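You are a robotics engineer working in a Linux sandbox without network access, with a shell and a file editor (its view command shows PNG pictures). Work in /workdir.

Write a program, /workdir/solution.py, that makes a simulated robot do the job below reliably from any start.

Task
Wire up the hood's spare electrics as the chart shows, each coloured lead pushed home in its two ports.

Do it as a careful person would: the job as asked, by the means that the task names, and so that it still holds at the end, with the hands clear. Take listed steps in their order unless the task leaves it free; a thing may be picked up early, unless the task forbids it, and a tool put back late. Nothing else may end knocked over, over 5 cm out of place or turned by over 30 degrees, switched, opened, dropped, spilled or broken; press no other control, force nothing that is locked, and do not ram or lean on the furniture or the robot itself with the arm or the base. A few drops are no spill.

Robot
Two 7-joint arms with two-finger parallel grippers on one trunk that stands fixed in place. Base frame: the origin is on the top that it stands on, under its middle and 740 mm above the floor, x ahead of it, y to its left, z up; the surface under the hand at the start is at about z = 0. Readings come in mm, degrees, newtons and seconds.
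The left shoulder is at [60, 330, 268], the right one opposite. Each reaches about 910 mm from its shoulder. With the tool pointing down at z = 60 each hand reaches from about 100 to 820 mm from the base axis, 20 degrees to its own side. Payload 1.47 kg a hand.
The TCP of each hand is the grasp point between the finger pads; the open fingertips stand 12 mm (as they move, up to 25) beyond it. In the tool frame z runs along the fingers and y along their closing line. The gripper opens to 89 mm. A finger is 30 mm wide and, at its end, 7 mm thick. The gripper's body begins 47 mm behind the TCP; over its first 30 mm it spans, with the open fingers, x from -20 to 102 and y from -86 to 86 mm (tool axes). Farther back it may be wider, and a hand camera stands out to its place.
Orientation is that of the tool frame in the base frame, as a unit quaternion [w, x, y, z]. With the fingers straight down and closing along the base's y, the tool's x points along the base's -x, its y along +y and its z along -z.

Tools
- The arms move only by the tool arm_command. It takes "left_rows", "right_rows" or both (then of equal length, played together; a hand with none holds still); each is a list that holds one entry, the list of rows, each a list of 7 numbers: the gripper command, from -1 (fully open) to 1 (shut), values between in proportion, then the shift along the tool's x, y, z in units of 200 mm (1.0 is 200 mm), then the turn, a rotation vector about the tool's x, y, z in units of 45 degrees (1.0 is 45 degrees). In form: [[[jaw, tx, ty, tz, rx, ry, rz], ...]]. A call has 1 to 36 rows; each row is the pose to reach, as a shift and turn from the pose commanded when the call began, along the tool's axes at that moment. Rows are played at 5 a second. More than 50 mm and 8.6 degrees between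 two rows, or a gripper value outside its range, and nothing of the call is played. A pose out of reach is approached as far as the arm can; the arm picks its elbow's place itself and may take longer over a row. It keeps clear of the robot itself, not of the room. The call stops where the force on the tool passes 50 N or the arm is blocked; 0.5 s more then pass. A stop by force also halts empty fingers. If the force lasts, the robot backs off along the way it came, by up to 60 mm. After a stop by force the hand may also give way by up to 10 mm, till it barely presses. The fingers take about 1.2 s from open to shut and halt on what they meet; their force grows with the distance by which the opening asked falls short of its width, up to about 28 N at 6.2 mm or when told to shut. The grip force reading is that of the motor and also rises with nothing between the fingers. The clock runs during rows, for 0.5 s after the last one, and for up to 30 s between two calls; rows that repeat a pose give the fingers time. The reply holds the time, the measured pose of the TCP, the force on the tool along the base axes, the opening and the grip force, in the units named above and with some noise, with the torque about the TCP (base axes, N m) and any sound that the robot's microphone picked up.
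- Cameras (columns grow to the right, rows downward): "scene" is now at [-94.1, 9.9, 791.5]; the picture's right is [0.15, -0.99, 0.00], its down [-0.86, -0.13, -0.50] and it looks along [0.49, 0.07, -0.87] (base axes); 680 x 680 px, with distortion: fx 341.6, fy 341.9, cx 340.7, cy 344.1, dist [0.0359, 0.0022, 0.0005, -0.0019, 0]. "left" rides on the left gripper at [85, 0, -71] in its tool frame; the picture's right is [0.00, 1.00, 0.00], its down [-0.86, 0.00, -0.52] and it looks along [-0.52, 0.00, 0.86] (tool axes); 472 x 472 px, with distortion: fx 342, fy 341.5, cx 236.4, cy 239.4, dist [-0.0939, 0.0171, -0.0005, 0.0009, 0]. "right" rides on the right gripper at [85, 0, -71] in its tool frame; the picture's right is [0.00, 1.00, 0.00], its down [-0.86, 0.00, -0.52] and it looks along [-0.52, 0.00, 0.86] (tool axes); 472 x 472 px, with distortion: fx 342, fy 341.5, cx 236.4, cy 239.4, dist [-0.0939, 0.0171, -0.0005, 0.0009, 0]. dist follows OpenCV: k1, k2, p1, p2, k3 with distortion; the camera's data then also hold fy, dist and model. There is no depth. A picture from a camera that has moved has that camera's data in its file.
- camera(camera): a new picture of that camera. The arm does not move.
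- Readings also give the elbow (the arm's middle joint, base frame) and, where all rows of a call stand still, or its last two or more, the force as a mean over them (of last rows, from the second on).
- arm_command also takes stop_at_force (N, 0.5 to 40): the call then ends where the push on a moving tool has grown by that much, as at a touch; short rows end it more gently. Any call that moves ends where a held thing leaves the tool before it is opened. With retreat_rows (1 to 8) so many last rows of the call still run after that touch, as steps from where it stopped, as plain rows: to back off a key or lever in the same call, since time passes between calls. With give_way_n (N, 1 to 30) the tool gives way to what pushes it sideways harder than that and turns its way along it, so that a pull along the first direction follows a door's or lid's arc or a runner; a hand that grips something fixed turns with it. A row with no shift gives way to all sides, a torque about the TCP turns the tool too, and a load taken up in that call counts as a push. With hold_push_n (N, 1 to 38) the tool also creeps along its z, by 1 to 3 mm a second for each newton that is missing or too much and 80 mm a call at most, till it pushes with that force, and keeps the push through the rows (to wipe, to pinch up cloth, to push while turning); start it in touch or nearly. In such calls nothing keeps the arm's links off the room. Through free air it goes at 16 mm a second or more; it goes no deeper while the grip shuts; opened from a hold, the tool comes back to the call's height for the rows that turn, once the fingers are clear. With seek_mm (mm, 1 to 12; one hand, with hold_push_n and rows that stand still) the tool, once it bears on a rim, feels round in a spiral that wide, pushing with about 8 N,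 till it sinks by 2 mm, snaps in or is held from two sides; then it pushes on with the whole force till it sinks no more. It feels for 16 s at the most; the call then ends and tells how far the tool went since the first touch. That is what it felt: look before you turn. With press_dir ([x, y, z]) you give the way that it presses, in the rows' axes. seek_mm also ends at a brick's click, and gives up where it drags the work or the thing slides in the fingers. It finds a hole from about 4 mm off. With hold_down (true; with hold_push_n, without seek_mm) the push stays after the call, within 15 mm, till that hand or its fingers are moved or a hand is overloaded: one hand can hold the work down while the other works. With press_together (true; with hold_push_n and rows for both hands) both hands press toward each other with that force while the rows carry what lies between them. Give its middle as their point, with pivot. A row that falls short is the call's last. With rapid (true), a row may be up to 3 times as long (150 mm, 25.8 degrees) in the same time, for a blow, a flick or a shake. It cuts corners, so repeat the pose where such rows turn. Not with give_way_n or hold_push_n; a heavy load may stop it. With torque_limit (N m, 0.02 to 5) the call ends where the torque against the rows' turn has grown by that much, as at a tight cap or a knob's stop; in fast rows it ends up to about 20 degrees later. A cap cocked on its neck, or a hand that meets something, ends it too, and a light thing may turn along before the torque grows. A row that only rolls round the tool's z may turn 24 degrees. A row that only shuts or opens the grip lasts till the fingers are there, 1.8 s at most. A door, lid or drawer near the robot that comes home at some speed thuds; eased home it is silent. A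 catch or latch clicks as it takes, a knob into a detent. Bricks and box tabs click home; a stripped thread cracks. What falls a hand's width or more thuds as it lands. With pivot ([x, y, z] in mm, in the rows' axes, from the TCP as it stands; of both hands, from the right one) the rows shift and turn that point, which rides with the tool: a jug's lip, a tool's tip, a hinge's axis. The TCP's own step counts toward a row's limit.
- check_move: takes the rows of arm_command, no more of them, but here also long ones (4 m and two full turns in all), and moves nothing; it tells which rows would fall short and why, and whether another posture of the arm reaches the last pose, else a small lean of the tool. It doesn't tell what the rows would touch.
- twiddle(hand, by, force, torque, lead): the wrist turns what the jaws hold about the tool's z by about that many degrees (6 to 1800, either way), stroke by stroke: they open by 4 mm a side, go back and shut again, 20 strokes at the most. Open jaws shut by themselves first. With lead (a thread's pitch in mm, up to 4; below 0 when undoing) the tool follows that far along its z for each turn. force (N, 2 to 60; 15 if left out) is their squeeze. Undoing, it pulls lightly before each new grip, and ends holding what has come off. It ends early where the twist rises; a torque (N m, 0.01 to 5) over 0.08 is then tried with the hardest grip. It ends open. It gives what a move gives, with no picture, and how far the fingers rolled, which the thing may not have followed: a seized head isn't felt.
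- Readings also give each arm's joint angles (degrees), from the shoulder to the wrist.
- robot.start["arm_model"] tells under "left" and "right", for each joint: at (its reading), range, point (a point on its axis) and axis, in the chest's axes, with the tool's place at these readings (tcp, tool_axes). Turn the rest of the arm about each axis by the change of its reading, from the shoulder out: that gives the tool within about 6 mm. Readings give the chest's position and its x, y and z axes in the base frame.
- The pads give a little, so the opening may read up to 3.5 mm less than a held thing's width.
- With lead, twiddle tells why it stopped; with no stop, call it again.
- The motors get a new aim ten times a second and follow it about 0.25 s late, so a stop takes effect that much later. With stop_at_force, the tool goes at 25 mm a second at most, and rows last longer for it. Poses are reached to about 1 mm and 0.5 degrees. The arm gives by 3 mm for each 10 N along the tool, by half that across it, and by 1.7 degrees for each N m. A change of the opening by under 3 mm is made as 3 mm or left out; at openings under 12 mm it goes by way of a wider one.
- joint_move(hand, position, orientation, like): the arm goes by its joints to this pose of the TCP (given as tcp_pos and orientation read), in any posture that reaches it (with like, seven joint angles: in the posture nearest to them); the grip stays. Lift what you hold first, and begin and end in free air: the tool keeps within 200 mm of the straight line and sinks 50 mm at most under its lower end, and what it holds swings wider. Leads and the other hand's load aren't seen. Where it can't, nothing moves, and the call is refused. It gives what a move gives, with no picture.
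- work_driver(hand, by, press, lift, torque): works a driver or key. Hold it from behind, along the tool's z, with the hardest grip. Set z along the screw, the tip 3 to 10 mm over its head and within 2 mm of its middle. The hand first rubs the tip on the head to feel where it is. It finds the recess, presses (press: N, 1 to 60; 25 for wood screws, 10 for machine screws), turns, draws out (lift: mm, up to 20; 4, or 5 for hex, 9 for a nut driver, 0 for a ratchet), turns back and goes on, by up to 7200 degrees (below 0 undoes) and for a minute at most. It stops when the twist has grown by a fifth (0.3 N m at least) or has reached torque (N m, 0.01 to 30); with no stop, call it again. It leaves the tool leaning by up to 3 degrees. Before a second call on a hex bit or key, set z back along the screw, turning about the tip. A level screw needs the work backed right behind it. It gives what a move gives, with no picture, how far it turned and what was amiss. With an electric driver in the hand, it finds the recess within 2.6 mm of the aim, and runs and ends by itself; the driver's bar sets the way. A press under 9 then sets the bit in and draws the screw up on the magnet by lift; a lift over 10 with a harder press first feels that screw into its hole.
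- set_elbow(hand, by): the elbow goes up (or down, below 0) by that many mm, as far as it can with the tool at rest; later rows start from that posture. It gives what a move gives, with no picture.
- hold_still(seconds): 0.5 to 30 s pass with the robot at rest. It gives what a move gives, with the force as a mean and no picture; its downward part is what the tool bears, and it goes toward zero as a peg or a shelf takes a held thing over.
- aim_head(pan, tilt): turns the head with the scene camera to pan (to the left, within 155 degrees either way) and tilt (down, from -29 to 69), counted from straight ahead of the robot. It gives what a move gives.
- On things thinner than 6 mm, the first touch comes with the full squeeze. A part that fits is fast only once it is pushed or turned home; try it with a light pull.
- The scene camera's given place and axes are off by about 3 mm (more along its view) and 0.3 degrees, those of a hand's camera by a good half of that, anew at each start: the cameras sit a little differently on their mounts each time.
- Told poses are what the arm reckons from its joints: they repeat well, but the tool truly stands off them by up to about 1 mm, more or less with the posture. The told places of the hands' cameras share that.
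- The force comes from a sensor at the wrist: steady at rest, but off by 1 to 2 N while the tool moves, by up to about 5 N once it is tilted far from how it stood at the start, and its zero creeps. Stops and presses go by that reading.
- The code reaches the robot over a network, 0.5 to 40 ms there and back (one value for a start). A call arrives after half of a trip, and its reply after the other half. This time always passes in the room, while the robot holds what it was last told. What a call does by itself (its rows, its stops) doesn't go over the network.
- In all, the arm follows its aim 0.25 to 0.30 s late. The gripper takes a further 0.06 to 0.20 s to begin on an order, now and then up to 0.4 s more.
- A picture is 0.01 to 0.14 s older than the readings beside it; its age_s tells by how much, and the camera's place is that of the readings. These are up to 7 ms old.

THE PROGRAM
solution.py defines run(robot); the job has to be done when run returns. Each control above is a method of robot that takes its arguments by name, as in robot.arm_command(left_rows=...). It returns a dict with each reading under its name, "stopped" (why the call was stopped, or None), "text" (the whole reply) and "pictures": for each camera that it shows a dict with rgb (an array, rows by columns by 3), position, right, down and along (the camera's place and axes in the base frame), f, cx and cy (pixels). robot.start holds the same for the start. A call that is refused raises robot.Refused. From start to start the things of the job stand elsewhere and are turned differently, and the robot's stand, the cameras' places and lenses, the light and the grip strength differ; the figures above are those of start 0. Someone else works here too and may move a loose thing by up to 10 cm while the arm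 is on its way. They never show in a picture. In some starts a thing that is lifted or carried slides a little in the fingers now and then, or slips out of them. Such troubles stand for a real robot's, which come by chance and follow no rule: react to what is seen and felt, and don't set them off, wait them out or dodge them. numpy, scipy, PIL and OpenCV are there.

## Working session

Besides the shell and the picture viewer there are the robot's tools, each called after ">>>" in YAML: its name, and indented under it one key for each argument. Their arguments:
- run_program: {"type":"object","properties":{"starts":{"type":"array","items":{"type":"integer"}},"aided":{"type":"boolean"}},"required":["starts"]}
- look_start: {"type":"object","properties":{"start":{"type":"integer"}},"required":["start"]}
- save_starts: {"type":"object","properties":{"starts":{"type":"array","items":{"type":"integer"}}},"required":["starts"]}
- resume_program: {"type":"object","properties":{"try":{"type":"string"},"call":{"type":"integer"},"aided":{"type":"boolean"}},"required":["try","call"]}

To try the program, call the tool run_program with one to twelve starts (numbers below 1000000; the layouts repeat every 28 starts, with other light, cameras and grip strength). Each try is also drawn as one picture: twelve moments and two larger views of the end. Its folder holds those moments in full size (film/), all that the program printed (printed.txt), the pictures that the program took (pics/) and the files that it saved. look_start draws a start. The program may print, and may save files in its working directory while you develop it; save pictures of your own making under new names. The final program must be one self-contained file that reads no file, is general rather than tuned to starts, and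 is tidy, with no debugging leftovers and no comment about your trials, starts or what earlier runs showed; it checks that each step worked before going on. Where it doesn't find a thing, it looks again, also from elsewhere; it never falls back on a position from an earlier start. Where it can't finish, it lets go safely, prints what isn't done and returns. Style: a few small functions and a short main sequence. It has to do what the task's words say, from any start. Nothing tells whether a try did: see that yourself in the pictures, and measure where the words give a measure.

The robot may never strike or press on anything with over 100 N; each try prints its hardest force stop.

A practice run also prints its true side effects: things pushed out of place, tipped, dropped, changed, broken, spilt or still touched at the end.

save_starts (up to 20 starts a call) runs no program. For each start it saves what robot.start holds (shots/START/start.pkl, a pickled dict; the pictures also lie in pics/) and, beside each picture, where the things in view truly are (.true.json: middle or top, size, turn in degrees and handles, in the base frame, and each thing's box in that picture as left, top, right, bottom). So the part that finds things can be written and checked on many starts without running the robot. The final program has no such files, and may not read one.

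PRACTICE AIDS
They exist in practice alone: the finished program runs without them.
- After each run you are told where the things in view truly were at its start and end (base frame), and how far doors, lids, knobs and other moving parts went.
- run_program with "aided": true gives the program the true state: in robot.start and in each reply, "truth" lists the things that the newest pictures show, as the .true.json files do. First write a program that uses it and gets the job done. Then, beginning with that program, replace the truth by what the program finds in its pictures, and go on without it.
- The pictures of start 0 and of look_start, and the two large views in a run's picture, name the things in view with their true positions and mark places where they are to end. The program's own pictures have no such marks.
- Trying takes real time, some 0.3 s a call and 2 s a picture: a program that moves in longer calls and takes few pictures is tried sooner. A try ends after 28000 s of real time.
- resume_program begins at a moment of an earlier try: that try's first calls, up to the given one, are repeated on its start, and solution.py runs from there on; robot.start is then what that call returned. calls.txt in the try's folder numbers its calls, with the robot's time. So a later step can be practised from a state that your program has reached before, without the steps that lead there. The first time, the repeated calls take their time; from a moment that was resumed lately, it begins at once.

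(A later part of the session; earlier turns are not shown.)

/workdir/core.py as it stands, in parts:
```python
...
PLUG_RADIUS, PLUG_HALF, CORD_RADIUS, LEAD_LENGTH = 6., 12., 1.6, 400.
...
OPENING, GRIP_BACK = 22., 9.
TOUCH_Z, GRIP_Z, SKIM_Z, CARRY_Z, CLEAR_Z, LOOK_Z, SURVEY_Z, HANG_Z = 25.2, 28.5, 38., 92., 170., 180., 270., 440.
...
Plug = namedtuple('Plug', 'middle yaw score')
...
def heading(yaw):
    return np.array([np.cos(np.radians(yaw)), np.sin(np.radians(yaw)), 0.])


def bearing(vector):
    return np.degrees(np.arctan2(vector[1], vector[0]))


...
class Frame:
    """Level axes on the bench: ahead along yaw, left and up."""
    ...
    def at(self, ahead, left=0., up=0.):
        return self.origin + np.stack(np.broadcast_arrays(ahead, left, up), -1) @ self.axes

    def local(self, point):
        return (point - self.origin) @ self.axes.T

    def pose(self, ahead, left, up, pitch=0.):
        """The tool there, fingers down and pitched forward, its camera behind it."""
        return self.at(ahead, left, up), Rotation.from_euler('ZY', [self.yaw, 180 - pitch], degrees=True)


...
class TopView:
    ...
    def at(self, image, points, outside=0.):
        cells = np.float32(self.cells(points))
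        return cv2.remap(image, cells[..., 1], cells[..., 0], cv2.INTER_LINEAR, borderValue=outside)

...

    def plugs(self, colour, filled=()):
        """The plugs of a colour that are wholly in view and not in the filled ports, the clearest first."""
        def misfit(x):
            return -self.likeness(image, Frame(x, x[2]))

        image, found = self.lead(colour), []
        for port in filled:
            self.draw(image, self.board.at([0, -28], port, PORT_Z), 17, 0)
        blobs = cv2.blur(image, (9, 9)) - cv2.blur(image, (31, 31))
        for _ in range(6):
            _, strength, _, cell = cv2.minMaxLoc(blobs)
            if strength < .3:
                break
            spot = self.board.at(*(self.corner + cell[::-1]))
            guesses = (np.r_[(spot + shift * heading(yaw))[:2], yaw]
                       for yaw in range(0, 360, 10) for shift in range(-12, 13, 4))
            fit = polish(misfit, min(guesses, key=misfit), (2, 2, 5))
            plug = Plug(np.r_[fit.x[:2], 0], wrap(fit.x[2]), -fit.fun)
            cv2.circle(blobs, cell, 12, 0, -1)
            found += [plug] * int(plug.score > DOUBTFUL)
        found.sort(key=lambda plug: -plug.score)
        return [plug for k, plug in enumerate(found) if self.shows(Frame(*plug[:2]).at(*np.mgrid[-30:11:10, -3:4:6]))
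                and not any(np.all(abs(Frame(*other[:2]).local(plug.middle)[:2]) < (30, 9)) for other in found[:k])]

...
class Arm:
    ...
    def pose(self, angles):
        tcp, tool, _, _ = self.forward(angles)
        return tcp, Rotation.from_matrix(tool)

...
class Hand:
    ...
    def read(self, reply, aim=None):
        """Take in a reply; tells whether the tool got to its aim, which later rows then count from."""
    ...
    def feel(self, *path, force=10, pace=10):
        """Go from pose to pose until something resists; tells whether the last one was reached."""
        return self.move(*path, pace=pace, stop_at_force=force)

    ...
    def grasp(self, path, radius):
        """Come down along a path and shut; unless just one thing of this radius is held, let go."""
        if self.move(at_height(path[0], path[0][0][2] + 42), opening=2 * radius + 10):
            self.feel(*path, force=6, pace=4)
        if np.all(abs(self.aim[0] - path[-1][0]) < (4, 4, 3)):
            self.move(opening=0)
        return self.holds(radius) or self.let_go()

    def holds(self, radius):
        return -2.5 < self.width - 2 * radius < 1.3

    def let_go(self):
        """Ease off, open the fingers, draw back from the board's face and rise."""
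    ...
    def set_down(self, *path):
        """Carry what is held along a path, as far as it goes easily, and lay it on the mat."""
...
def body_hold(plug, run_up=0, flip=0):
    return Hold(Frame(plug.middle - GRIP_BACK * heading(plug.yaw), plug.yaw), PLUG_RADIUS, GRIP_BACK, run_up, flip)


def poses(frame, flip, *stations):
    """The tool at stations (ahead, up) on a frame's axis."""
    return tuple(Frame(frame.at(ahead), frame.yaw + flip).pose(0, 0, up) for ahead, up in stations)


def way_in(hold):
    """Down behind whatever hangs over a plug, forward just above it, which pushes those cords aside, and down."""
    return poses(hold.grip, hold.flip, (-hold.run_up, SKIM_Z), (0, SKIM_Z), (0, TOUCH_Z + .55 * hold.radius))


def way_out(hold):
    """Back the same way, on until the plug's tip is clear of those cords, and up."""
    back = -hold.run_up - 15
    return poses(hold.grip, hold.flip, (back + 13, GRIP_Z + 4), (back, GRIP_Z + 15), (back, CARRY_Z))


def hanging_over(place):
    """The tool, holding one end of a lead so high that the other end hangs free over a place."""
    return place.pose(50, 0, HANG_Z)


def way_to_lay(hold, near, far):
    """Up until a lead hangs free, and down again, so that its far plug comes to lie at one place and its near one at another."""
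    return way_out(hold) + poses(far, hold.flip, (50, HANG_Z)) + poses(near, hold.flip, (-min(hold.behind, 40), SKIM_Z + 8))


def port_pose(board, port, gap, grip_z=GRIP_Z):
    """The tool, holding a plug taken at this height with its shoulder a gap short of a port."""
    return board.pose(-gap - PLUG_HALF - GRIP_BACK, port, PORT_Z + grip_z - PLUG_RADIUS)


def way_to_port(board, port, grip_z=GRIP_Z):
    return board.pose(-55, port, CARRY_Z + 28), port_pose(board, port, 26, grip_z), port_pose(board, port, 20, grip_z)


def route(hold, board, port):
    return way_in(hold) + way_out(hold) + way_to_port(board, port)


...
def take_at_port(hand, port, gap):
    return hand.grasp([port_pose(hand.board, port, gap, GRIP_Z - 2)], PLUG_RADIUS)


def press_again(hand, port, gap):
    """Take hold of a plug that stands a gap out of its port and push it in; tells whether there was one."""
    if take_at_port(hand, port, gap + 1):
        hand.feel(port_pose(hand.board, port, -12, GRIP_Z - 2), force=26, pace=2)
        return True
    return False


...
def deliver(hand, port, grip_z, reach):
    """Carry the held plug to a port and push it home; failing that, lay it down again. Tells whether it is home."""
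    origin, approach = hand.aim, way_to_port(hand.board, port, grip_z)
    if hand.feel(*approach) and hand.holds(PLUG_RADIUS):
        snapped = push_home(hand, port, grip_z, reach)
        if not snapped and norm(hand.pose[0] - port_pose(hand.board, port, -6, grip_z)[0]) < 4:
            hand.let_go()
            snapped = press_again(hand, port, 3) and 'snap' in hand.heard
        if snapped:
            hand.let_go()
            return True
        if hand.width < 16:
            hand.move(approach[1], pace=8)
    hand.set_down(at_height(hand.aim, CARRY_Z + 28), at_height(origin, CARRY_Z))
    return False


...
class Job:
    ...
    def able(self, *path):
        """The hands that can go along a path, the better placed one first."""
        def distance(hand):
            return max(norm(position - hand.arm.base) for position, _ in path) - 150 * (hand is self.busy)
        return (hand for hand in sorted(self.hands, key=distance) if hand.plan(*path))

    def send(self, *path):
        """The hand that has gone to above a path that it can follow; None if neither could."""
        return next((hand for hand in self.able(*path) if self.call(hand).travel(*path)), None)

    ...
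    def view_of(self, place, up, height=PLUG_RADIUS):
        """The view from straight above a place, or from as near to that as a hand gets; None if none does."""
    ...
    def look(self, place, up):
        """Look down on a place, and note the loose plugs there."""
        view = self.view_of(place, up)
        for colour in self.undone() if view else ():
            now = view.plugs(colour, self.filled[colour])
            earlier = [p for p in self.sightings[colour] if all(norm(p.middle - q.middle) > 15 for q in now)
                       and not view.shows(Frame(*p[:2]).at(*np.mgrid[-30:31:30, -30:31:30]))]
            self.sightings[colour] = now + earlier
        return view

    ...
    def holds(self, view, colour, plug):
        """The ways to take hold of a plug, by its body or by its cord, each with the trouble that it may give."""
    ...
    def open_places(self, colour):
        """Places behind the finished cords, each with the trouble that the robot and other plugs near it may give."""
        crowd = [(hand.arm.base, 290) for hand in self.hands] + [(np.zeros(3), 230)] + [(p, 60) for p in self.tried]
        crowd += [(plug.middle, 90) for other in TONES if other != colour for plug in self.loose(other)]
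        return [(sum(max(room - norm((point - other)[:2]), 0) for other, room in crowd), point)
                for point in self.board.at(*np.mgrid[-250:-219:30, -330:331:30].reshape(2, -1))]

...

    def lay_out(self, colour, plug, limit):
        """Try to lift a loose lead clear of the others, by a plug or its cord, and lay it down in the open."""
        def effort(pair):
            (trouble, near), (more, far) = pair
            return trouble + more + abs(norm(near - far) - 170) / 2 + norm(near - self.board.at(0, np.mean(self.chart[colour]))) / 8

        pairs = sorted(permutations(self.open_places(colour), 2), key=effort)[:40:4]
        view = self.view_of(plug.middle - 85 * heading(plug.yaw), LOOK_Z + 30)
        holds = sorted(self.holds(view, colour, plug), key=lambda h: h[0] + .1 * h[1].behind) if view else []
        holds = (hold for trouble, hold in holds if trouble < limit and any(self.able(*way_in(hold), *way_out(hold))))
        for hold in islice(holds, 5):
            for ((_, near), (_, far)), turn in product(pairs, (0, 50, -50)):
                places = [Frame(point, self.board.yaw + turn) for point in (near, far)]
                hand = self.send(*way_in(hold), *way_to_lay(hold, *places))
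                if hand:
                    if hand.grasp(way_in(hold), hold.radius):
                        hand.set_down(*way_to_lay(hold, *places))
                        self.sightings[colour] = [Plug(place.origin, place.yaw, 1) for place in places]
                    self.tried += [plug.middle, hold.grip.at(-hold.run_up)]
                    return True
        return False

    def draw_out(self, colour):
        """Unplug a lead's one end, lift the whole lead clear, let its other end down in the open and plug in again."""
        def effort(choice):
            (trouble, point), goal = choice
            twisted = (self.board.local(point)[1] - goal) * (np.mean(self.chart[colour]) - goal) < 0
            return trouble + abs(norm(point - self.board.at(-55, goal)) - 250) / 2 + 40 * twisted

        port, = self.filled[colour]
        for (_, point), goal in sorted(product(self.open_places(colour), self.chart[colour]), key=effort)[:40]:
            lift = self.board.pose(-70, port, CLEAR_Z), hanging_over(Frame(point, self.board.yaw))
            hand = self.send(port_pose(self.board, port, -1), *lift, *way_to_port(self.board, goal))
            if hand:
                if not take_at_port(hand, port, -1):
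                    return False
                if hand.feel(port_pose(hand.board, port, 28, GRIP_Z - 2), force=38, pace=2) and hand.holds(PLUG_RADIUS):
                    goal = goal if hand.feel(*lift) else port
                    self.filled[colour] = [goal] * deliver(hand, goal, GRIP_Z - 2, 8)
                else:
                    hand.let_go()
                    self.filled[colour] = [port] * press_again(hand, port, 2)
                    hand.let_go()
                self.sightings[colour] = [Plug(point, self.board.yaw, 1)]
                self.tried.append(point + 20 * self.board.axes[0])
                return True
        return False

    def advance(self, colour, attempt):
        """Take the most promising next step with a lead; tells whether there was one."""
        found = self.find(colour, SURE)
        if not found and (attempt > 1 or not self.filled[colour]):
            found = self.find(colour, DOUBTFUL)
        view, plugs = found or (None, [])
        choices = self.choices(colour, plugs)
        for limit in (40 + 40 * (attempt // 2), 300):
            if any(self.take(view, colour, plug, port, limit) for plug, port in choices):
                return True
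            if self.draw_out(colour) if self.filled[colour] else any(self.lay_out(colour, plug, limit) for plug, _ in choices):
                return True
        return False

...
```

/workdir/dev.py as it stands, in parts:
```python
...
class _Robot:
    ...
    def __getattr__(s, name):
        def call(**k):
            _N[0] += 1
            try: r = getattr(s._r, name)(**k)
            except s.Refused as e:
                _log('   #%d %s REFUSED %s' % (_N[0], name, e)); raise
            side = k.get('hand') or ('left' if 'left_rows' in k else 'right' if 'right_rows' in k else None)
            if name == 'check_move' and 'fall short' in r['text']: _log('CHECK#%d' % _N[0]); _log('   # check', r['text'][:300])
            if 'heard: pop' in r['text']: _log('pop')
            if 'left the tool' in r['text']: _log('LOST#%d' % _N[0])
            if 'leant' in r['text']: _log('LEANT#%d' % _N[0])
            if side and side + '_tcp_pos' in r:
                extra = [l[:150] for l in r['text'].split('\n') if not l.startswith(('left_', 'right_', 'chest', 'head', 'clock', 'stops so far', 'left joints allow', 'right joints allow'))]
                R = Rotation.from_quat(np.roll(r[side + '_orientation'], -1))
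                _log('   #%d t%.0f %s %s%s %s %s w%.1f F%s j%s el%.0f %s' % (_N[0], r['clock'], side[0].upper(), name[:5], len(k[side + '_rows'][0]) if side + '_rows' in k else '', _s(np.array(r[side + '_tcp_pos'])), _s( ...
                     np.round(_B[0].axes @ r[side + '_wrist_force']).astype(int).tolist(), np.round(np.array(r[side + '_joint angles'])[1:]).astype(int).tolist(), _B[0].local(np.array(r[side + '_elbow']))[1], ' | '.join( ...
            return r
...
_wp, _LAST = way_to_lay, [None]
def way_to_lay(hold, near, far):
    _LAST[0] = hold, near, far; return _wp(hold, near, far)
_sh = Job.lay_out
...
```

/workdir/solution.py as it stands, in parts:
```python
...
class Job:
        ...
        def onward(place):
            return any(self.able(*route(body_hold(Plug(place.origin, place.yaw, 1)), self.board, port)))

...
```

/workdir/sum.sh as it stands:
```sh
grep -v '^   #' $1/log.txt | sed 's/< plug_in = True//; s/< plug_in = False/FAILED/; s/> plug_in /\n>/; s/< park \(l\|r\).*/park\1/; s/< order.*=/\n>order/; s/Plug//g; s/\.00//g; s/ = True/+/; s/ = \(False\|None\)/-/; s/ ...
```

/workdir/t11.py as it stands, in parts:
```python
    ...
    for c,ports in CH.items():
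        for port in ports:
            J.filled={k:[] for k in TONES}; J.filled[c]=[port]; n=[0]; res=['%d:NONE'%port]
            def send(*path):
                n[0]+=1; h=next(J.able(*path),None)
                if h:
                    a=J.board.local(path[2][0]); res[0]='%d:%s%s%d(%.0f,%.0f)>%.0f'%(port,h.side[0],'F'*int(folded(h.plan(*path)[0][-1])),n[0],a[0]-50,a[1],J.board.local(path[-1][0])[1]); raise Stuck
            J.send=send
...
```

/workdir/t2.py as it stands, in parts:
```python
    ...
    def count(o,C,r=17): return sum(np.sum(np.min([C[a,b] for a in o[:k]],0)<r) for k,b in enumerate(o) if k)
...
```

```bash
cd /workdir && python - <<'EOF'
s=open('core.py').read()
def rep(a,b,n=1):
    global s
    assert s.count(a)==n,(s.count(a),a)
    s=s.replace(a,b)
def cut(a,b,new=''):
    global s
    i=s.index(a); j=s.index(b,i); s=s[:i]+new+s[j:]
rep("return place.pose(50, 0, HANG_Z)","return place.pose(40, 0, HANG_Z, 25)")
cut("    def draw_out(self","    def advance(self",'''    def lifts(self, colour, port):
        """Ways from a port to one of the lead's ports, high over an open place; as a last resort, the direct way."""
        def effort(choice):
            (trouble, point), goal = choice
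            twisted = (self.board.local(point)[1] - goal) * (np.mean(self.chart[colour]) - goal) < 0
            return trouble + abs(norm(point - self.board.at(-55, goal)) - 250) / 2 + 40 * twisted

        up = self.board.pose(-70, port, CLEAR_Z)
        for (_, point), goal in sorted(product(self.open_places(colour), self.chart[colour]), key=effort)[:24]:
            for turn in (-30 * np.sign(port), 0):
                yield (up, hanging_over(Frame(point, self.board.yaw + turn))), point, goal
        yield (up,), self.board.at(-150, port), sum(self.chart[colour]) - port

    def draw_out(self, colour):
        """Unplug a lead's one end, lift the whole lead clear, let its other end down in the open and plug in again."""
        port, = self.filled[colour]
        for lift, point, goal in self.lifts(colour, port):
            hand = self.send(port_pose(self.board, port, -1), *lift, *way_to_port(self.board, goal))
            if hand:
                if not take_at_port(hand, port, -1):
                    return False
                if hand.feel(port_pose(hand.board, port, 28, GRIP_Z - 2), force=38, pace=2) and hand.holds(PLUG_RADIUS):
                    goal = goal if hand.feel(*lift) else port
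                    self.filled[colour] = [goal] * deliver(hand, goal, GRIP_Z - 2, 8)
                else:
                    hand.let_go()
                    self.filled[colour] = [port] * press_again(hand, port, 2)
                    hand.let_go()
                self.sightings[colour] = [Plug(point, self.board.yaw, 1)]
                self.tried.append(point + 20 * self.board.axes[0])
                return True
        return False

''')
open('core.py','w').write(s)
t=open('t11.py').read().replace("a[0]-50","a[0]-35").replace("a=J.board.local(path[2][0])","a=J.board.local(path[2][0])*(len(path)>5)")
open('t11.py','w').write(t)
EOF
(python t11.py 6 0 25 1 > /tmp/a.txt &  python t11.py 2 4 18 8 > /tmp/b.txt; wait); cat /tmp/a.txt /tmp/b.txt
```

```text
6 [461.  61.] 3s 330:lF1(-220,-80)>135 135:l1(-220,-80)>135 360:lF1(-220,-110)>105 105:l1(-220,-110)>105 205:lF1(-220,10)>205 75:lF1(-220,10)>205 300:lF1(-220,10)>300 45:lF1(-220,10)>300 235:lF1(-220,10)>235 15:lF1(-220,10)>235 -15:rF1(-220,-40)>-235 -235:rF1(-220,-40)>-235 -45:r1(-220,-10)>-205 -205:r1(-220,-10)>-205 -75:rF1(-220,-100)>-295 -295:rF1(-220,-100)>-295 -105:rF1(-220,-70)>-265 -265:rF1(-220,-70)>-265 -135:rF1(-220,-130)>-325 -325:rF1(-220,-130)>-325
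0 [462.  12.] 3s 330:lF1(-220,70)>330 135:lF1(-220,70)>330 360:lF1(-220,70)>360 105:lF1(-220,70)>360 205:lF1(-220,10)>205 75:lF1(-220,10)>205 300:lF1(-220,70)>300 45:lF1(-220,70)>300 235:lF1(-220,40)>235 15:lF1(-220,40)>235 -15:rF1(-220,-40)>-235 -235:rF1(-220,-40)>-235 -45:r1(-220,-10)>-205 -205:r1(-220,-10)>-205 -75:rF1(-220,-70)>-295 -295:rF1(-220,-70)>-295 -105:rF1(-220,-70)>-265 -265:rF1(-220,-70)>-265 -135:rF1(-220,-100)>-325 -325:rF1(-220,-100)>-325
25 [416.   5.] 3s 330:lF1(-220,70)>330 135:lF1(-220,70)>330 360:lF1(-220,100)>360 105:lF1(-220,100)>360 205:l1(-220,10)>205 75:l1(-220,10)>205 300:lF1(-220,70)>300 45:lF1(-220,70)>300 235:lF1(-220,40)>235 15:l1(-220,40)>235 -15:r1(-220,-40)>-235 -235:rF1(-220,-40)>-235 -45:r1(-220,-10)>-205 -205:r1(-220,-10)>-205 -75:rF1(-220,-70)>-295 -295:rF1(-220,-70)>-295 -105:rF1(-220,-70)>-265 -265:rF1(-220,-70)>-265 -135:rF1(-220,-100)>-325 -325:rF1(-220,-100)>-325
1 [420. -36.] 3s 330:lF1(-220,100)>330 135:lF1(-220,100)>330 360:lF1(-220,100)>360 105:lF1(-220,100)>360 205:l1(-220,-20)>205 75:l1(-220,-20)>205 300:lF1(-220,100)>300 45:l1(-220,100)>300 235:l1(-220,40)>235 15:l1(-220,40)>235 -15:rF1(-220,-10)>-235 -235:rF1(-220,-10)>-235 -45:rF1(-220,-10)>-205 -205:rF1(-220,-10)>-205 -75:rF1(-220,-40)>-295 -295:rF1(-220,-40)>-295 -105:rF1(-220,-40)>-265 -265:rF1(-220,-40)>-265 -135:rF1(-220,-40)>-325 -325:rF1(-220,-40)>-325
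2 [466. -84.] 3s 330:lF1(-220,130)>330 135:lF1(-220,130)>330 360:lF1(-220,160)>360 105:lF1(-220,160)>360 205:l1(-220,10)>205 75:l1(-220,10)>205 300:lF1(-220,100)>300 45:lF1(-220,100)>300 235:l1(-220,40)>235 15:l1(-220,40)>235 -15:rF1(-220,-10)>-235 -235:rF1(-220,-10)>-235 -45:rF1(-220,20)>-205 -205:rF1(-220,20)>-205 -75:rF1(-220,-10)>-295 -295:rF1(-220,-10)>-295 -105:rF1(-220,-10)>-265 -265:rF1(-220,-10)>-265 -135:rF1(-220,80)>-135 -325:rF1(-220,80)>-135
4 [ 469. -138.] 3s 330:l1(-220,130)>330 135:l1(-220,130)>330 360:lF1(-250,190)>360 105:lF1(-250,190)>360 205:l1(-250,40)>205 75:r1(-250,40)>205 300:l1(-250,190)>45 45:r1(-250,190)>45 235:r1(-220,190)>15 15:r1(-220,190)>15 -15:rF1(-220,50)>-235 -235:rF1(-220,50)>-235 -45:rF1(-220,50)>-205 -205:rF1(-220,50)>-205 -75:rF1(-220,140)>-75 -295:rF1(-220,140)>-75 -105:rF1(-250,80)>-105 -265:rF1(-250,80)>-105 -135:rF1(-220,80)>-135 -325:rF1(-220,80)>-135
18 [ 465. -191.] 3s 330:l1(-220,130)>330 135:l1(-220,130)>330 360:l1(-220,160)>360 105:l1(-220,160)>360 205:r1(-220,250)>75 75:r1(-220,250)>75 300:r1(-220,220)>45 45:r1(-220,220)>45 235:r1(-220,190)>15 15:r1(-220,190)>15 -15:rF1(-220,200)>-15 -235:rF1(-220,200)>-15 -45:rF1(-220,170)>-45 -205:rF1(-220,170)>-45 -75:rF1(-220,140)>-75 -295:rF1(-220,140)>-75 -105:rF1(-220,-310)>-105 -265:rF1(-220,-310)>-105 -135:rF1(-220,-310)>-135 -325:rF1(-220,-310)>-135
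8 [390. -11.] 11s 330:NONE 135:r1(-220,40)>330 360:NONE 105:rF1(-220,-170)>105 205:r1(-220,10)>205 75:rF1(-220,10)>205 300:r7(-220,40)>300 45:rF1(-220,-170)>45 235:rF1(-220,-200)>15 15:rF1(-220,-200)>15 -15:rF1(-220,-190)>-15 -235:rF1(-220,-190)>-15 -45:rF1(-250,-190)>-45 -205:rF1(-250,-190)>-45 -75:rF1(-250,-220)>-75 -295:rF1(-250,-220)>-75 -105:rF1(-250,-250)>-105 -265:rF1(-250,-250)>-105 -135:r1(-250,-280)>-135 -325:r1(-250,-280)>-135
```

```bash
cd /workdir && (timeout 560 python mock.py 8 & timeout 560 python mock.py 6; wait); sh sum.sh /tmp/mock8 500; sh sum.sh /tmp/mock6 500
```

```text
Traceback (most recent call last):
  File "sol", line 1124, in run
  File "sol", line 980, in run
  File "sol", line 735, in read_chart
  File "sol", line 553, in picture
  File "sol", line 1027, in call
KeyError: 'text'

Traceback (most recent call last):
  File "sol", line 1124, in run
  File "sol", line 980, in run
  File "sol", line 735, in read_chart
  File "sol", line 553, in picture
  File "sol", line 1027, in call
KeyError: 'text'

 Traceback (most recent call last): File "sol", line 1124, in run File "sol", line 980, in run File "sol", line 735, in read_chart File "sol", line 553, in picture File "sol", line 1027, in call KeyError: 'text' real 0 s 
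 plain
 t11 
 Traceback (most recent call last): File "sol", line 1124, in run File "sol", line 980, in run File "sol", line 735, in read_chart File "sol", line 553, in picture File "sol", line 1027, in call KeyError: 'text' real 0 s 
 plain
 t6 
```

```bash
cd /workdir && sed -i "s/in r\['text'\]: _log('pop')/in r.get('text', ''): _log('pop')/; s/in r\['text'\]: _log('LOST/in r.get('text', ''): _log('LOST/; s/in r\['text'\]: _log('LEANT/in r.get('text', ''): _log('LEANT/" dev.py && (timeout 560 python mock.py 8 & timeout 560 python mock.py 6; wait); sh sum.sh /tmp/mock8 600; sh sum.sh /tmp/mock6 500
```

```text
Not wired: green, purple, brown, red
Not wired: green, purple, yellow
 
>order (purple blue brown pink green) 
> purple v3 ((-68,308 y-21) (-81,275 y-21 s0.88)) rgrasp+ push235+ 
> purple v4 ((-68,308 y-21)) DRAW#66 rgrasp+ push15-(seek#84) ->((-220,-180 y0 s1)) v9 ((-20,235 y0 s0.76)) lgrasp-#115 v10 ((-20,235 y0 s0.76)) B9+24:48 lgrasp-#128 v11 ((-68,308 y-21)) LAY80#137 v12 none LAY300#141 v13 none FAILED 
> blue v14 ((-65,104 y11) (-59,68 y11 s0.91)) lgrasp+ push135+ 
> blue v15 ((-59,68 y11)) lgrasp+ push330+ 
> brown v16 ((-104,204 y6) (-100,169 y3 s0.86)) B9+24:17 lgrasp+ push105+ 
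> brown v17 ((-104,204 y6)) DRAW#203 rgrasp+ push105-(seek#221) ->((-220,-210 y0 s1)) v22 ((-20,108 y-0 s0.76)) LAY40#249 v23 none LAY300#253 v24 none FAILED 
> pink v25 ((-143,93 y-12) (-147,127 y-8 s0.86)) lgrasp+ push75+ 
> pink v26 ((-147,127 y-8)) lgrasp-#283 v27 ((-147,127 y-8)) B9+48:39 lgrasp+ push205-(seek#306) v32 ((-20,206 y0 s0.77)) lgrasp-#336 v33 ((-20,205 y-0 s0.78)) B9+24:48 lgrasp-#349 v34 ((-20,205 y0 s0.77)) B9+48:75 lgrasp-#362 v35 ((-20,205 y-1 s0.76)) B9+24:108 lgrasp-#375 v36 ((-20,205 y0 s0.76)) B9+48:135 lgrasp-#388 v37 ((-20,205 y0 s0.77)) DRAW#397 lgrasp+ push205-(seek#416) ->((-220,30 y0 s1)) FAILED 
> green v38 ((-76,418 y-15) (-85,383 y-14 s0.91)) lgrasp+ push300-(seek#443) v39 ((-76,418 y-15)) LAY40#456 v40 none LAY300#463 v41 none FAILED 
>order (white black yellow red orange) 
> white v44 ((-67,-88 y11) (-66,-123 y-3 s0.90)) rgrasp+ push-45+ 
> white v45 ((-66,-124 y-4)) rgrasp+ push-205+ 
> black v46 ((-103,-244 y-8) (-103,-280 y-7 s0.83)) rgrasp+ push-295+ 
> black v47 ((-103,-243 y-7 s0.79)) rgrasp+ push-75+ 
> yellow v48 ((-108,-202 y-12) (-109,-166 y-4 s0.77)) B9+48:31 rgrasp+ push-135+ 
> yellow v49 ((-108,-202 y-12)) B9+48:32 rgrasp+ push-325+ 
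> red v50 ((-121,-46 y-5) (-122,-10 y14 s0.85)) rgrasp+ push-105-(seek#609) v51 ((-121,-10 y14)) rgrasp+ push-105-(seek#634) NOTFOUND v62 ((-20,-103 y0 s0.73)) LAY80#695 rgrasp-#704 v63 C44+0:37->(F(-220,-180 y0) F(-250,-330 y0)) v64 ((-20,-105 y0 s0.73)) LAY80#713 rgrasp-#722 v65 C44+0:65->(F(-220,-180 y0) F(-250,-330 y0)) v66 ((-20,-105 y0 s0.74)) LAY120#731 rgrasp-#740 v67 C44+0:89->(F(-220,-180 y0) F(-250,-330 y0)) v68 ((-20,-105 y0 s0.73)) LAY120#749 rgrasp-#758 v69 C44+0:100->(F(-220,-180 y0) F(-250,-330 y0)) v70 ((-20,-105 y0 s0.73)) LAY160#767 rgrasp-#776 v71 C134+0:105->(F(-220,-180 y
> orange v75 ((-138,-322 y-9) (-138,-358 y9 s0.84)) rgrasp+ push-235+ 
> orange v76 ((-138,-358 y9)) rgrasp+ push-15+ 
> check -1.5 -2.25 inf -2.25 -0.5 1.5 -2.25 -1.5 -0.5 -2.25 inf inf -1.5 -1.5 -1.25 -1.5 -1.5 -1.25 1.75 inf lgrasp+ press-135+ lgrasp+ press330+ lgrasp+ press300+ lgrasp+ press75+ lgrasp+ press105+ lgrasp+ press205+ lgrasp+ press235+ lgrasp+ press-105+ < check- 
>order (purple brown green) 
> purple v83 ((-68,308 y-21)) DRAW#956 rgrasp+ push235-(seek#976) ->((-220,60 y0 s1)) v88 ((-20,235 y0 s0.76)) LAY40#1005 rgrasp-#1016 v89 C44+0:38->(F(-250,-180 y0) F(-220,-330 y0)) v90 ((-20,235 y0 s0.76)) B9+24:28 lgrasp-#1031 v91 ((-20,235 y0 s0.77)) LAY80#1040 rgrasp-#1049 v92 C44+0:60->(F(-250,-180 y0) F(-220,-330 y0)) v93 ((-68,308 y-21)) LAY120#1058 v94 none LAY300#1062 v95 none FAILED 
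> brown v96 ((-104,204 y6)) DRAW#1070 rgrasp+ push105-(seek#1090) ->((-220,-210 y0 s1)) v101 ((-20,108 y0 s0.76)) LAY40#1118 v102 none LAY300#1122 v103 none FAILED 
> green v104 ((-76,417 y-15)) DRAW#1132 rgrasp+ push300-(seek#1152) ->((-220,60 y0 s1)) v109 ((-20,299 y-0 s0.79)) lgrasp-#1187 v110 ((-20,301 y-0 s0.79)) LAY80#1198 rgrasp-#1209 v111 C64+0:1->(F(-250,-180 y0) F(-220,-330 y0)) v112 ((-76,418 y-15)) LAY80#1218 v113 none LAY300#1222 v114 none FAILED 
>order (red) 
> red NOTFOUND DRAW#1290 rgrasp+ push-105-(seek#1310) ->((-250,-270 y0 s1)) NOTFOUND v137 ((-20,-103 y0 s0.73)) LAY40#1371 v138 none LAY300#1375 rgrasp-#1384 v139 C44+0:42->(F(-250,-180 y50) F(-220,-330 y50)) v140 ((-20,-105 y0 s0.73)) LAY80#1393 rgrasp-#1402 v141 C44+0:65->(F(-250,-180 y50) F(-220,-330 y50)) v142 ((-20,-105 y0 s0.73)) LAY80#1411 v143 none LAY300#1415 rgrasp-#1424 v144 C44+0:93->(F(-250,-180 y50) F(-220,-330 y50)) v145 ((-20,-105 y0 s0.73)) LAY120#1433 rgrasp-#1442 v146 C44+0:103->(F(-250,-180 y50) F(-220,-330 y50)) v147 ((-20,-105 y0 s0.73)) LAY120#1451 v148 none LAY300#1455 
> check -1.5 -2.25 inf -2.25 -0.5 1.5 -2.25 -1.5 -0.5 -2.25 inf inf -1.5 -1.5 -1.25 -1.5 -1.5 -1.25 1.75 inf lgrasp+ press-135+ lgrasp+ press330+ lgrasp+ press300+ lgrasp+ press105+ lgrasp+ press235+ lgrasp+ press-105+ < check- 
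>order (purple brown green) 
> purple v161 ((-68,308 y-21)) DRAW#1601 rgrasp+ push235-(seek#1621) ->((-220,60 y0 s1)) v166 ((-20,235 y0 s0.76)) LAY40#1650 rgrasp-#1661 v167 C44+0:38->(F(-250,-180 y0) F(-220,-330 y0)) v168 ((-20,235 y0 s0.76)) B9+24:28 lgrasp-#1676 v169 ((-20,235 y0 s0.77)) LAY80#1685 rgrasp-#1694 v170 C44+0:60->(F(-250,-180 y0) F(-220,-330 y0)) v171 ((-68,308 y-21)) LAY120#1703 v172 none LAY300#1707 v173 none FAILED 
> brown v174 ((-104,204 y6)) DRAW#1715 rgrasp+ push105-(seek#1735) ->((-220,-210 y0 s1)) v179 ((-20,108 y0 s0.76)) LAY40#1763 v180 none LAY300#1767 v181 none FAILED 
> green v182 ((-76,417 y-15)) DRAW#1777 rgrasp+ push300-(seek#1797) ->((-220,60 y0 s1)) v187 ((-20,299 y-0 s0.79)) lgrasp-#1832 v188 ((-20,301 y-0 s0.79)) LAY80#1843 rgrasp-#1854 v189 C64+0:1->(F(-250,-180 y0) F(-220,-330 y0)) v190 ((-76,418 y-15)) LAY80#1863 v191 none LAY300#1867 v192 none FAILED 
>order (red) 
> red NOTFOUND DRAW#1935 rgrasp+ push-105-(seek#1955) ->((-250,-270 y0 s1)) NOTFOUND v215 ((-20,-103 y0 s0.73)) LAY40#2016 v216 none LAY300#2020 rgrasp-#2029 v217 C44+0:42->(F(-250,-180 y50) F(-220,-330 y50)) v218 ((-20,-105 y0 s0.73)) LAY80#2038 rgrasp-#2047 v219 C44+0:65->(F(-250,-180 y50) F(-220,-330 y50)) v220 ((-20,-105 y0 s0.73)) LAY80#2056 v221 none LAY300#2060 rgrasp-#2069 v222 C44+0:93->(F(-250,-180 y50) F(-220,-330 y50)) v223 ((-20,-105 y0 s0.73)) LAY120#2078 rgrasp-#2087 v224 C44+0:103->(F(-250,-180 y50) F(-220,-330 y50)) v225 ((-20,-105 y0 s0.73)) LAY120#2096 v226 none LAY300#2100 
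> check -1.5 -2.25 inf -2.25 -0.5 1.5 -2.25 -1.5 -0.5 -2.25 inf inf -1.5 -1.5 -1.25 -1.5 -1.5 -1.25 1.75 inf lgrasp+ press-135+ lgrasp+ press330+ lgrasp+ press300+ lgrasp-#2206 press105- lgrasp+ press235+ lgrasp+ press-105+ < check- real 166 s 
 plain
 t3156 
 
>order (pink purple brown blue green) 
> pink v3 ((-94,155 y-6) (-97,119 y-6 s0.88)) lgrasp+ push205-(seek#56) v4 ((-97,119 y-6)) lgrasp+ push75+ 
> pink v6 ((-20,206 y0 s0.77)) lgrasp-#92 v7 ((-20,205 y-0 s0.78)) DRAW#101 lgrasp+ push205-(seek#118) ->((-220,30 y0 s1)) v12 ((-20,77 y-0 s0.77)) lgrasp-#148 v13 ((-20,75 y-0 s0.77)) B9+24:48 lgrasp-#161 v14 ((-20,202 y-1 s0.77)) B9+24:48 lgrasp-#174 v15 ((-20,79 y-0 s0.77)) B9+36:71 lgrasp-#187 v16 ((-20,202 y0 s0.76)) B9+36:71 lgrasp-#200 v17 ((-20,79 y0 s0.78)) B9+60:98 lgrasp-#213 FAILED 
> purple v18 ((-47,353 y11) (-40,318 y11 s0.89)) lgrasp+ push235+ 
> purple v19 ((-47,353 y11)) lgrasp-#244 v20 ((-47,353 y11)) DRAW#252 lgrasp+ push235-(seek#269) ->((-220,30 y0 s1)) v25 ((-20,235 y0 s0.75)) lgrasp-#299 v26 ((-20,235 y-0 s0.76)) B9+24:48 lgrasp-#312 v27 ((-20,236 y0 s0.76)) B9+48:75 lgrasp-#325 v28 ((-20,235 y0 s0.77)) B9+24:108 lgrasp-#338 v29 ((-47,353 y11)) B9+24:48 lgrasp-#351 v30 ((-20,238 y-0 s0.78)) B9+36:111 lgrasp-#363 FAILED 
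> brown v31 ((-117,234 y4) (-115,199 y4 s0.89)) lgrasp+ push105+ 
> brown v32 ((-117,235 y5)) B9+36:18 lgrasp+ push360+ 
> blue v33 ((-96,56 y-16) (-105,21 y-16 s0.90)) lgrasp+ push135+ 
> blue v34 ((-106,21 y-16)) lgrasp+ push330+ 
> green v35 ((-135,322 y-7) (-131,357 y-5 s0.91)) lgrasp+ push300-(seek#460) v36 ((-131,357 y-5)) lgrasp+ push300-(seek#485) v41 ((-20,298 y-0 s0.78)) lgrasp-#515 v42 ((-20,301 y0 s0.79)) LAY80#524 lgrasp-#534 v43 C44+0:0->(F(-220,30 y0) F(-220,-150 y0)) v44 ((-20,300 y-0 s0.79)) LAY120#544 lgrasp-#554 v45 C64+0:0->(F(-220,30 y0) F(-220,-150 y0)) v46 ((-20,300 y-0 s0.79)) B9+24:103 lgrasp-#568 v47 ((-20,301 y0 s0.78)) LAY160#577 lgrasp-#587 v48 C84+0:0->(F(-220,30 y0) F(-220,-150 y0)) v49 ((-20,
>order (yellow white black red orange) 
> yellow v53 ((-80,-166 y-5) (-80,-202 y5 s0.87)) rgrasp+ push-135-(seek#641) v54 ((-80,-202 y6)) rgrasp+ push-135+ 
> yellow NOTFOUND DRAW#702 rgrasp+ push-325-(seek#720) ->((-220,-60 y0 s1)) NOTFOUND v72 ((-20,-136 y0 s0.75)) lgrasp-#786 v73 ((-20,-134 y0 s0.75)) B9+24:48 lgrasp-#799 v74 ((-20,-134 y-0 s0.75)) B9+48:75 lgrasp-#812 v75 ((-20,-135 y-0 s0.75)) B9+60:98 lgrasp-#825 v76 ((-20,-135 y0 s0.75)) LAY120#834 lgrasp-#842 v77 C44+0:0->(F(-220,-180 y0) F(-220,0 y0)) v78 ((-20,-134 y-0 s0.75)) B9+24:148 lgrasp-#854 v79 ((-20,-135 y0 s0.75)) LAY160#863 lgrasp-#871 v80 C64+0:0->(F(-220,-180 y0) F(-220,0 y0))
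> white v81 ((-115,-124 y4) (-115,-88 y15 s0.91)) lgrasp-#883 v85 ((-116,-123 y4) (-115,-87 y15 s0.91)) rgrasp+ push-205+ 
> white v86 ((-115,-88 y15)) rgrasp+ push-45+ 
> black v87 ((-145,-280 y11) (-145,-244 y-14 s0.85)) rgrasp+ push-295+ 
> black v88 ((-145,-244 y-13)) rgrasp+ push-75+ 
> red v89 ((-96,-46 y-4) (-96,-10 y-4 s0.85)) rgrasp+ push-105+ 
> red v90 ((-96,-10 y-4)) rgrasp+ push-265+ 
> orange v91 ((-159,-322 y14) (-159,-358 y10 s0.83)) rgrasp+ push-235+ 
> orange v92 ((-159,-358 y10)) rgrasp+ push-15+ 
> check inf -2.25 -1.5 -2.25 -0.5 -1.5 -2.25 -1.5 -0.5 -2.25 inf inf -1.5 -1.5 -1.25 -1.5 -1.5 -1.25 -0.5 -1.5 lgrasp+ press300+ lgrasp+ press-135+ lgrasp+ press205+ lgrasp+ press235+ lgrasp+ press75+ < check- 
>order (purple green) 
> purple v100 ((-47,353 y10)) DRAW#1138 lgrasp+ push235-(seek#1155) ->((-220,30 y0 s1)) v105 ((-20,235 y0 s0.75)) LAY40#1181 v106 none LAY300#1185 lgrasp-#1195 v107 C44+0:41->(F(-250,0 y0) F(-220,-150 y0)) v108 ((-20,235 y-0 s0.76)) B9+24:28 lgrasp-#1209 v109 ((-20,236 y0 s0.76)) B9+24:68 lgrasp-#1222 v110 ((-47,353 y10)) LAY120#1231 v111 none LAY300#1235 v112 none FAILED 
> green NOTFOUND DRAW#1282 lgrasp+ push300-(seek#1300) ->((-220,30 y0 s1)) v127 ((-20,298 y-0 s0.78)) lgrasp-#1331 v128 ((-20,301 y0 s0.79)) LAY80#1340 lgrasp-#1350 v129 C44+0:0->(F(-250,0 y0) F(-220,-150 y0)) v130 ((-20,300 y-0 s0.79)) LAY80#1360 lgrasp-#1370 v131 C64+0:1->(F(-250,0 y0) F(-220,-150 y0)) v132 ((-20,300 y-0 s0.79)) B9+24:104 lgrasp-#1384 v133 ((-20,301 y0 s0.78)) LAY120#1393 lgrasp-#1403 v134 C84+0:1->(F(-250,0 y0) F(-220,-150 y0)) v135 ((-20,300 y0 s0.78)) LAY160#1413 lgrasp-#14
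>order (yellow) 
> yellow NOTFOUND DRAW#1509 rgrasp+ push-325-(seek#1527) ->((-220,-150 y0 s1)) NOTFOUND v161 ((-20,-136 y0 s0.75)) lgrasp-#1590 v162 ((-20,-134 y0 s0.75)) LAY80#1599 lgrasp-#1607 v163 C44+0:1->(F(-250,-120 y0) F(-220,30 y0)) v164 ((-20,-134 y-0 s0.75)) LAY80#1615 lgrasp-#1623 v165 C64+0:2->(F(-250,-120 y0) F(-220,30 y0)) v166 ((-20,-135 y-0 s0.75)) LAY120#1631 lgrasp-#1639 v167 C164+0:1->(F(-250,-120 y0) F(-220,30 y0)) v168 ((-20,-135 y0 s0.75)) B9+24:116 lgrasp-#1651 v169 ((-20,-134 y-0 s0.75))
> check inf -2.25 -1.5 -2.25 -0.5 -1.5 -2.25 -1.5 -0.5 -2.25 inf inf -1.5 -1.5 -1.25 -1.5 -1.5 -1.25 -0.5 -1.5 lgrasp+ press300+ lgrasp+ press-135+ lgrasp+ press235+ < check- 
>order (purple green) 
> purple v180 ((-47,353 y10)) DRAW#1756 lgrasp+ push235-(seek#1773) ->((-220,30 y0 s1)) v185 ((-20,235 y0 s0.75)) LAY40#1799 v186 none LAY300#1803 lgrasp-#1813 v187 C44+0:41->(F(-250,0 y0) F(-220,-150 y0)) v188 ((-20,235 y-0 s0.76)) B9+24:28 lgrasp-#1827 v189 ((-20,236 y0 s0.76)) B9+24:68 lgrasp-#1840 v190 ((-47,353 y10)) LAY120#1849 v191 none LAY300#1853 v192 none FAILED 
> green NOTFOUND DRAW#1900 lgrasp+ push300-(seek#1918) ->((-220,30 y0 s1)) v207 ((-20,298 y-0 s0.78)) lgrasp-#1949 v208 ((-20,301 y0 s0.79)) LAY80#1958 lgrasp-#1968 v209 C44+0:0->(F(-250,0 y0) F(-220,-150 y0)) v210 ((-20,300 y-0 s0.79)) LAY80#1978 lgrasp-#1988 v211 C64+0:1->(F(-250,0 y0) F(-220,-150 y0)) v212 ((-20,300 y-0 s0.79)) B9+24:104 lgrasp-#2002 v213 ((-20,301 y0 s0.78)) LAY120#2011 lgrasp-#2021 v214 C84+0:1->(F(-250,0 y0) F(-220,-150 y0)) v215 ((-20,300 y0 s0.78)) LAY160#2031 lgrasp-#20
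>order (yellow) 
> yellow NOTFOUND DRAW#2127 rgrasp+ push-325-(seek#2145) ->((-220,-150 y0 s1)) NOTFOUND v241 ((-20,-136 y0 s0.75)) lgrasp-#2208 v242 ((-20,-134 y0 s0.75)) LAY80#2217 lgrasp-#2225 v243 C44+0:1->(F(-250,-120 y0) F(-220,30 y0)) v244 ((-20,-134 y-0 s0.75)) LAY80#2233 lgrasp-#2241 v245 C64+0:2->(F(-250,-120 y0) F(-220,30 y0)) v246 ((-20,-135 y-0 s0.75)) LAY120#2249 lgrasp-#2257 v247 C164+0:1->(F(-250,-120 y0) F(-220,30 y0)) v248 ((-20,-135 y0 s0.75)) B9+24:116 lgrasp-#2269 v249 ((-20,-134 y-0 s0.75))
> check inf -2.25 -1.5 -2.25 -0.5 -1.5 -2.25 -1.5 -0.5 -2.25 inf inf -1.5 -1.5 -1.25 -1.5 -1.5 -1.25 -0.5 -1.5 lgrasp+ press300+ lgrasp+ press-135+ lgrasp+ press235+ < check- real 234 s 
 plain
 t3159 
```

```bash
cd /workdir && python - <<'EOF'
s=open('core.py').read()
def rep(a,b,n=1):
    global s
    assert s.count(a)==n,(s.count(a),a)
    s=s.replace(a,b)
def cut(a,b,new=''):
    global s
    i=s.index(a); j=s.index(b,i); s=s[:i]+new+s[j:]
cut("def hanging_over(","def port_pose(",'''def high_over(place, up=HANG_Z, flip=0):
    """The tool, holding one end of a lead so high that the other end hangs free over a place."""
    return Frame(place.at(40), place.yaw + flip).pose(0, 0, up, 0 if flip else 25)


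def way_to_lay(hold, near, far, up):
    """Up and down again, so that a lead's far plug comes to lie at one place and then its near plug at another."""
    return *way_out(hold), high_over(far, up, hold.flip), *poses(near, hold.flip, (-min(hold.behind, 40), SKIM_Z + 8))


''')
rep("hanging_over(","high_over(")
rep("view.plugs(colour, self.filled[colour])","view.plugs(colour, self.chart[colour])",2)
rep("def plugs(self, colour, filled=()):","def plugs(self, colour, ports=()):")
rep("not in the filled ports, the clearest first","not in these ports, the clearest first")
rep("        for port in filled:\n            self.draw","        for port in ports:\n            self.draw")
rep("if not snapped and norm(hand.pose[0] - port_pose(hand.board, port, -6, grip_z)[0]) < 4:","if not snapped and hand.board.local(hand.pose[0])[0] > -10 - GRIP_BACK:")
cut("    def lay_out(self","    def lifts(self",'''    def lay_out(self, colour, plug, limit):
        """Try to lift a loose lead clear of the others, by a plug or its cord, and lay it down in the open."""
        def effort(pair):
            (trouble, near), (more, far) = pair
            return trouble + more + abs(norm(near - far) - 170) / 2 + norm(near - plug.middle) / 5

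        pairs = sorted(permutations(self.open_places(colour), 2), key=effort)[:60:6]
        view = self.view_of(plug.middle - 85 * heading(plug.yaw), LOOK_Z + 30)
        holds = sorted(self.holds(view, colour, plug), key=lambda h: h[0] + .1 * h[1].behind) if view else []
        holds = (hold for trouble, hold in holds if trouble < limit and any(self.able(*way_in(hold), *way_out(hold))))
        for up, hold, pair, turn in product((HANG_Z, 230), islice(holds, 4), pairs, (0, 40, -40)):
            places = [Frame(point, self.board.yaw + turn) for _, point in pair]
            hand = self.send(*way_in(hold), *way_to_lay(hold, *places, up))
            if hand:
                if hand.grasp(way_in(hold), hold.radius):
                    hand.set_down(*way_to_lay(hold, *places, up))
                    self.sightings[colour] = [Plug(place.origin, place.yaw, 1) for place in places]
                self.tried += [plug.middle, hold.grip.at(-hold.run_up)]
                return True
        return False

''')
cut("        up = self.board.pose(-70, port, CLEAR_Z)","    def draw_out(self",'''        def onward(choice):
            (_, point), goal = choice
            landed = Plug(point, bearing(point - self.board.at(-55, goal)), 1)
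            return any(self.able(*route(body_hold(landed), self.board, both - goal)))

        up, both = self.board.pose(-70, port, CLEAR_Z), sum(self.chart[colour])
        choices = sorted(product(self.open_places(colour), self.chart[colour]), key=effort)
        for ((_, point), goal) in islice(filter(onward, choices), 20):
            for turn in (-30 * np.sign(port), 0):
                yield (up, high_over(Frame(point, self.board.yaw + turn))), point, goal
        yield (up,), self.board.at(-150, port), both - port

''')
open('core.py','w').write(s)
d=open('dev.py').read()
d=d.replace("def way_to_lay(hold, near, far):","def way_to_lay(hold, near, far, up):").replace("_LAST[0] = hold, near, far; return _wp(hold, near, far)","_LAST[0] = hold, near, far, int(up); return _wp(hold, near, far, up)")
open('dev.py','w').write(d)
EOF
(python t11.py 6 0 25 > /tmp/a.txt &  python t11.py 2 18 8 > /tmp/b.txt; wait); cat /tmp/a.txt /tmp/b.txt
```

```text
6 [461.  61.] 4s 330:lF1(-220,-80)>135 135:l1(-220,-80)>135 360:lF1(-220,-110)>105 105:l1(-220,-110)>105 205:lF1(-220,10)>205 75:lF1(-220,10)>205 300:lF1(-220,10)>300 45:lF1(-220,10)>300 235:lF1(-220,10)>235 15:lF1(-220,10)>235 -15:rF1(-220,-40)>-235 -235:rF1(-220,-40)>-235 -45:r1(-220,-10)>-205 -205:r1(-220,-10)>-205 -75:rF1(-220,-100)>-295 -295:rF1(-220,-100)>-295 -105:rF1(-220,-70)>-265 -265:rF1(-220,-70)>-265 -135:rF1(-220,-130)>-325 -325:rF1(-220,-130)>-325
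0 [462.  12.] 4s 330:lF1(-220,70)>330 135:lF1(-220,70)>330 360:lF1(-220,70)>360 105:lF1(-220,70)>360 205:lF1(-220,10)>205 75:lF1(-220,10)>205 300:lF1(-220,70)>300 45:lF1(-220,70)>300 235:lF1(-220,40)>235 15:lF1(-220,40)>235 -15:rF1(-220,-40)>-235 -235:rF1(-220,-40)>-235 -45:r1(-220,-10)>-205 -205:r1(-220,-10)>-205 -75:rF1(-220,-70)>-295 -295:rF1(-220,-70)>-295 -105:rF1(-220,-70)>-265 -265:rF1(-220,-70)>-265 -135:rF1(-220,-100)>-325 -325:rF1(-220,-100)>-325
25 [416.   5.] 4s 330:lF1(-220,70)>330 135:lF1(-220,70)>330 360:lF1(-220,100)>360 105:lF1(-220,100)>360 205:l1(-220,10)>205 75:l1(-220,10)>205 300:lF1(-220,70)>300 45:lF1(-220,70)>300 235:lF1(-220,40)>235 15:l1(-220,40)>235 -15:r1(-220,-40)>-235 -235:rF1(-220,-40)>-235 -45:r1(-220,-10)>-205 -205:r1(-220,-10)>-205 -75:rF1(-220,-70)>-295 -295:rF1(-220,-70)>-295 -105:rF1(-220,-70)>-265 -265:rF1(-220,-70)>-265 -135:rF1(-220,-100)>-325 -325:rF1(-220,-100)>-325
2 [466. -84.] 4s 330:lF1(-220,130)>330 135:lF1(-220,130)>330 360:lF1(-220,160)>360 105:lF1(-220,160)>360 205:l1(-220,10)>205 75:l1(-220,10)>205 300:lF1(-220,100)>300 45:lF1(-220,100)>300 235:l1(-220,40)>235 15:l1(-220,40)>235 -15:rF1(-220,-10)>-235 -235:rF1(-220,-10)>-235 -45:rF1(-220,20)>-205 -205:rF1(-220,20)>-205 -75:rF1(-220,-10)>-295 -295:rF1(-220,-10)>-295 -105:rF1(-220,-10)>-265 -265:rF1(-220,-10)>-265 -135:rF1(-220,80)>-135 -325:rF1(-220,80)>-135
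18 [ 465. -191.] 4s 330:l1(-220,130)>330 135:l1(-220,130)>330 360:l1(-220,160)>360 105:l1(-220,160)>360 205:r1(-220,250)>75 75:r1(-220,250)>75 300:r1(-220,220)>45 45:r1(-220,220)>45 235:r1(-220,190)>15 15:r1(-220,190)>15 -15:rF1(-220,200)>-15 -235:rF1(-220,200)>-15 -45:rF1(-220,170)>-45 -205:rF1(-220,170)>-45 -75:rF1(-220,140)>-75 -295:rF1(-220,140)>-75 -105:rF1(-220,-310)>-105 -265:rF1(-220,-310)>-105 -135:rF1(-220,-310)>-135 -325:rF1(-220,-310)>-135
8 [390. -11.] 18s 330:NONE 135:r1(-220,40)>330 360:NONE 105:rF7(-220,-50)>105 205:r1(-220,10)>205 75:rF1(-220,10)>205 300:r7(-220,40)>300 45:rF1(-220,-170)>45 235:rF1(-220,-200)>15 15:rF1(-220,-200)>15 -15:rF1(-220,-190)>-15 -235:rF1(-220,-190)>-15 -45:rF1(-250,-190)>-45 -205:rF1(-250,-190)>-45 -75:rF1(-250,-220)>-75 -295:rF1(-250,-220)>-75 -105:rF1(-250,-250)>-105 -265:rF1(-250,-250)>-105 -135:r1(-250,-280)>-135 -325:r1(-250,-280)>-135
```

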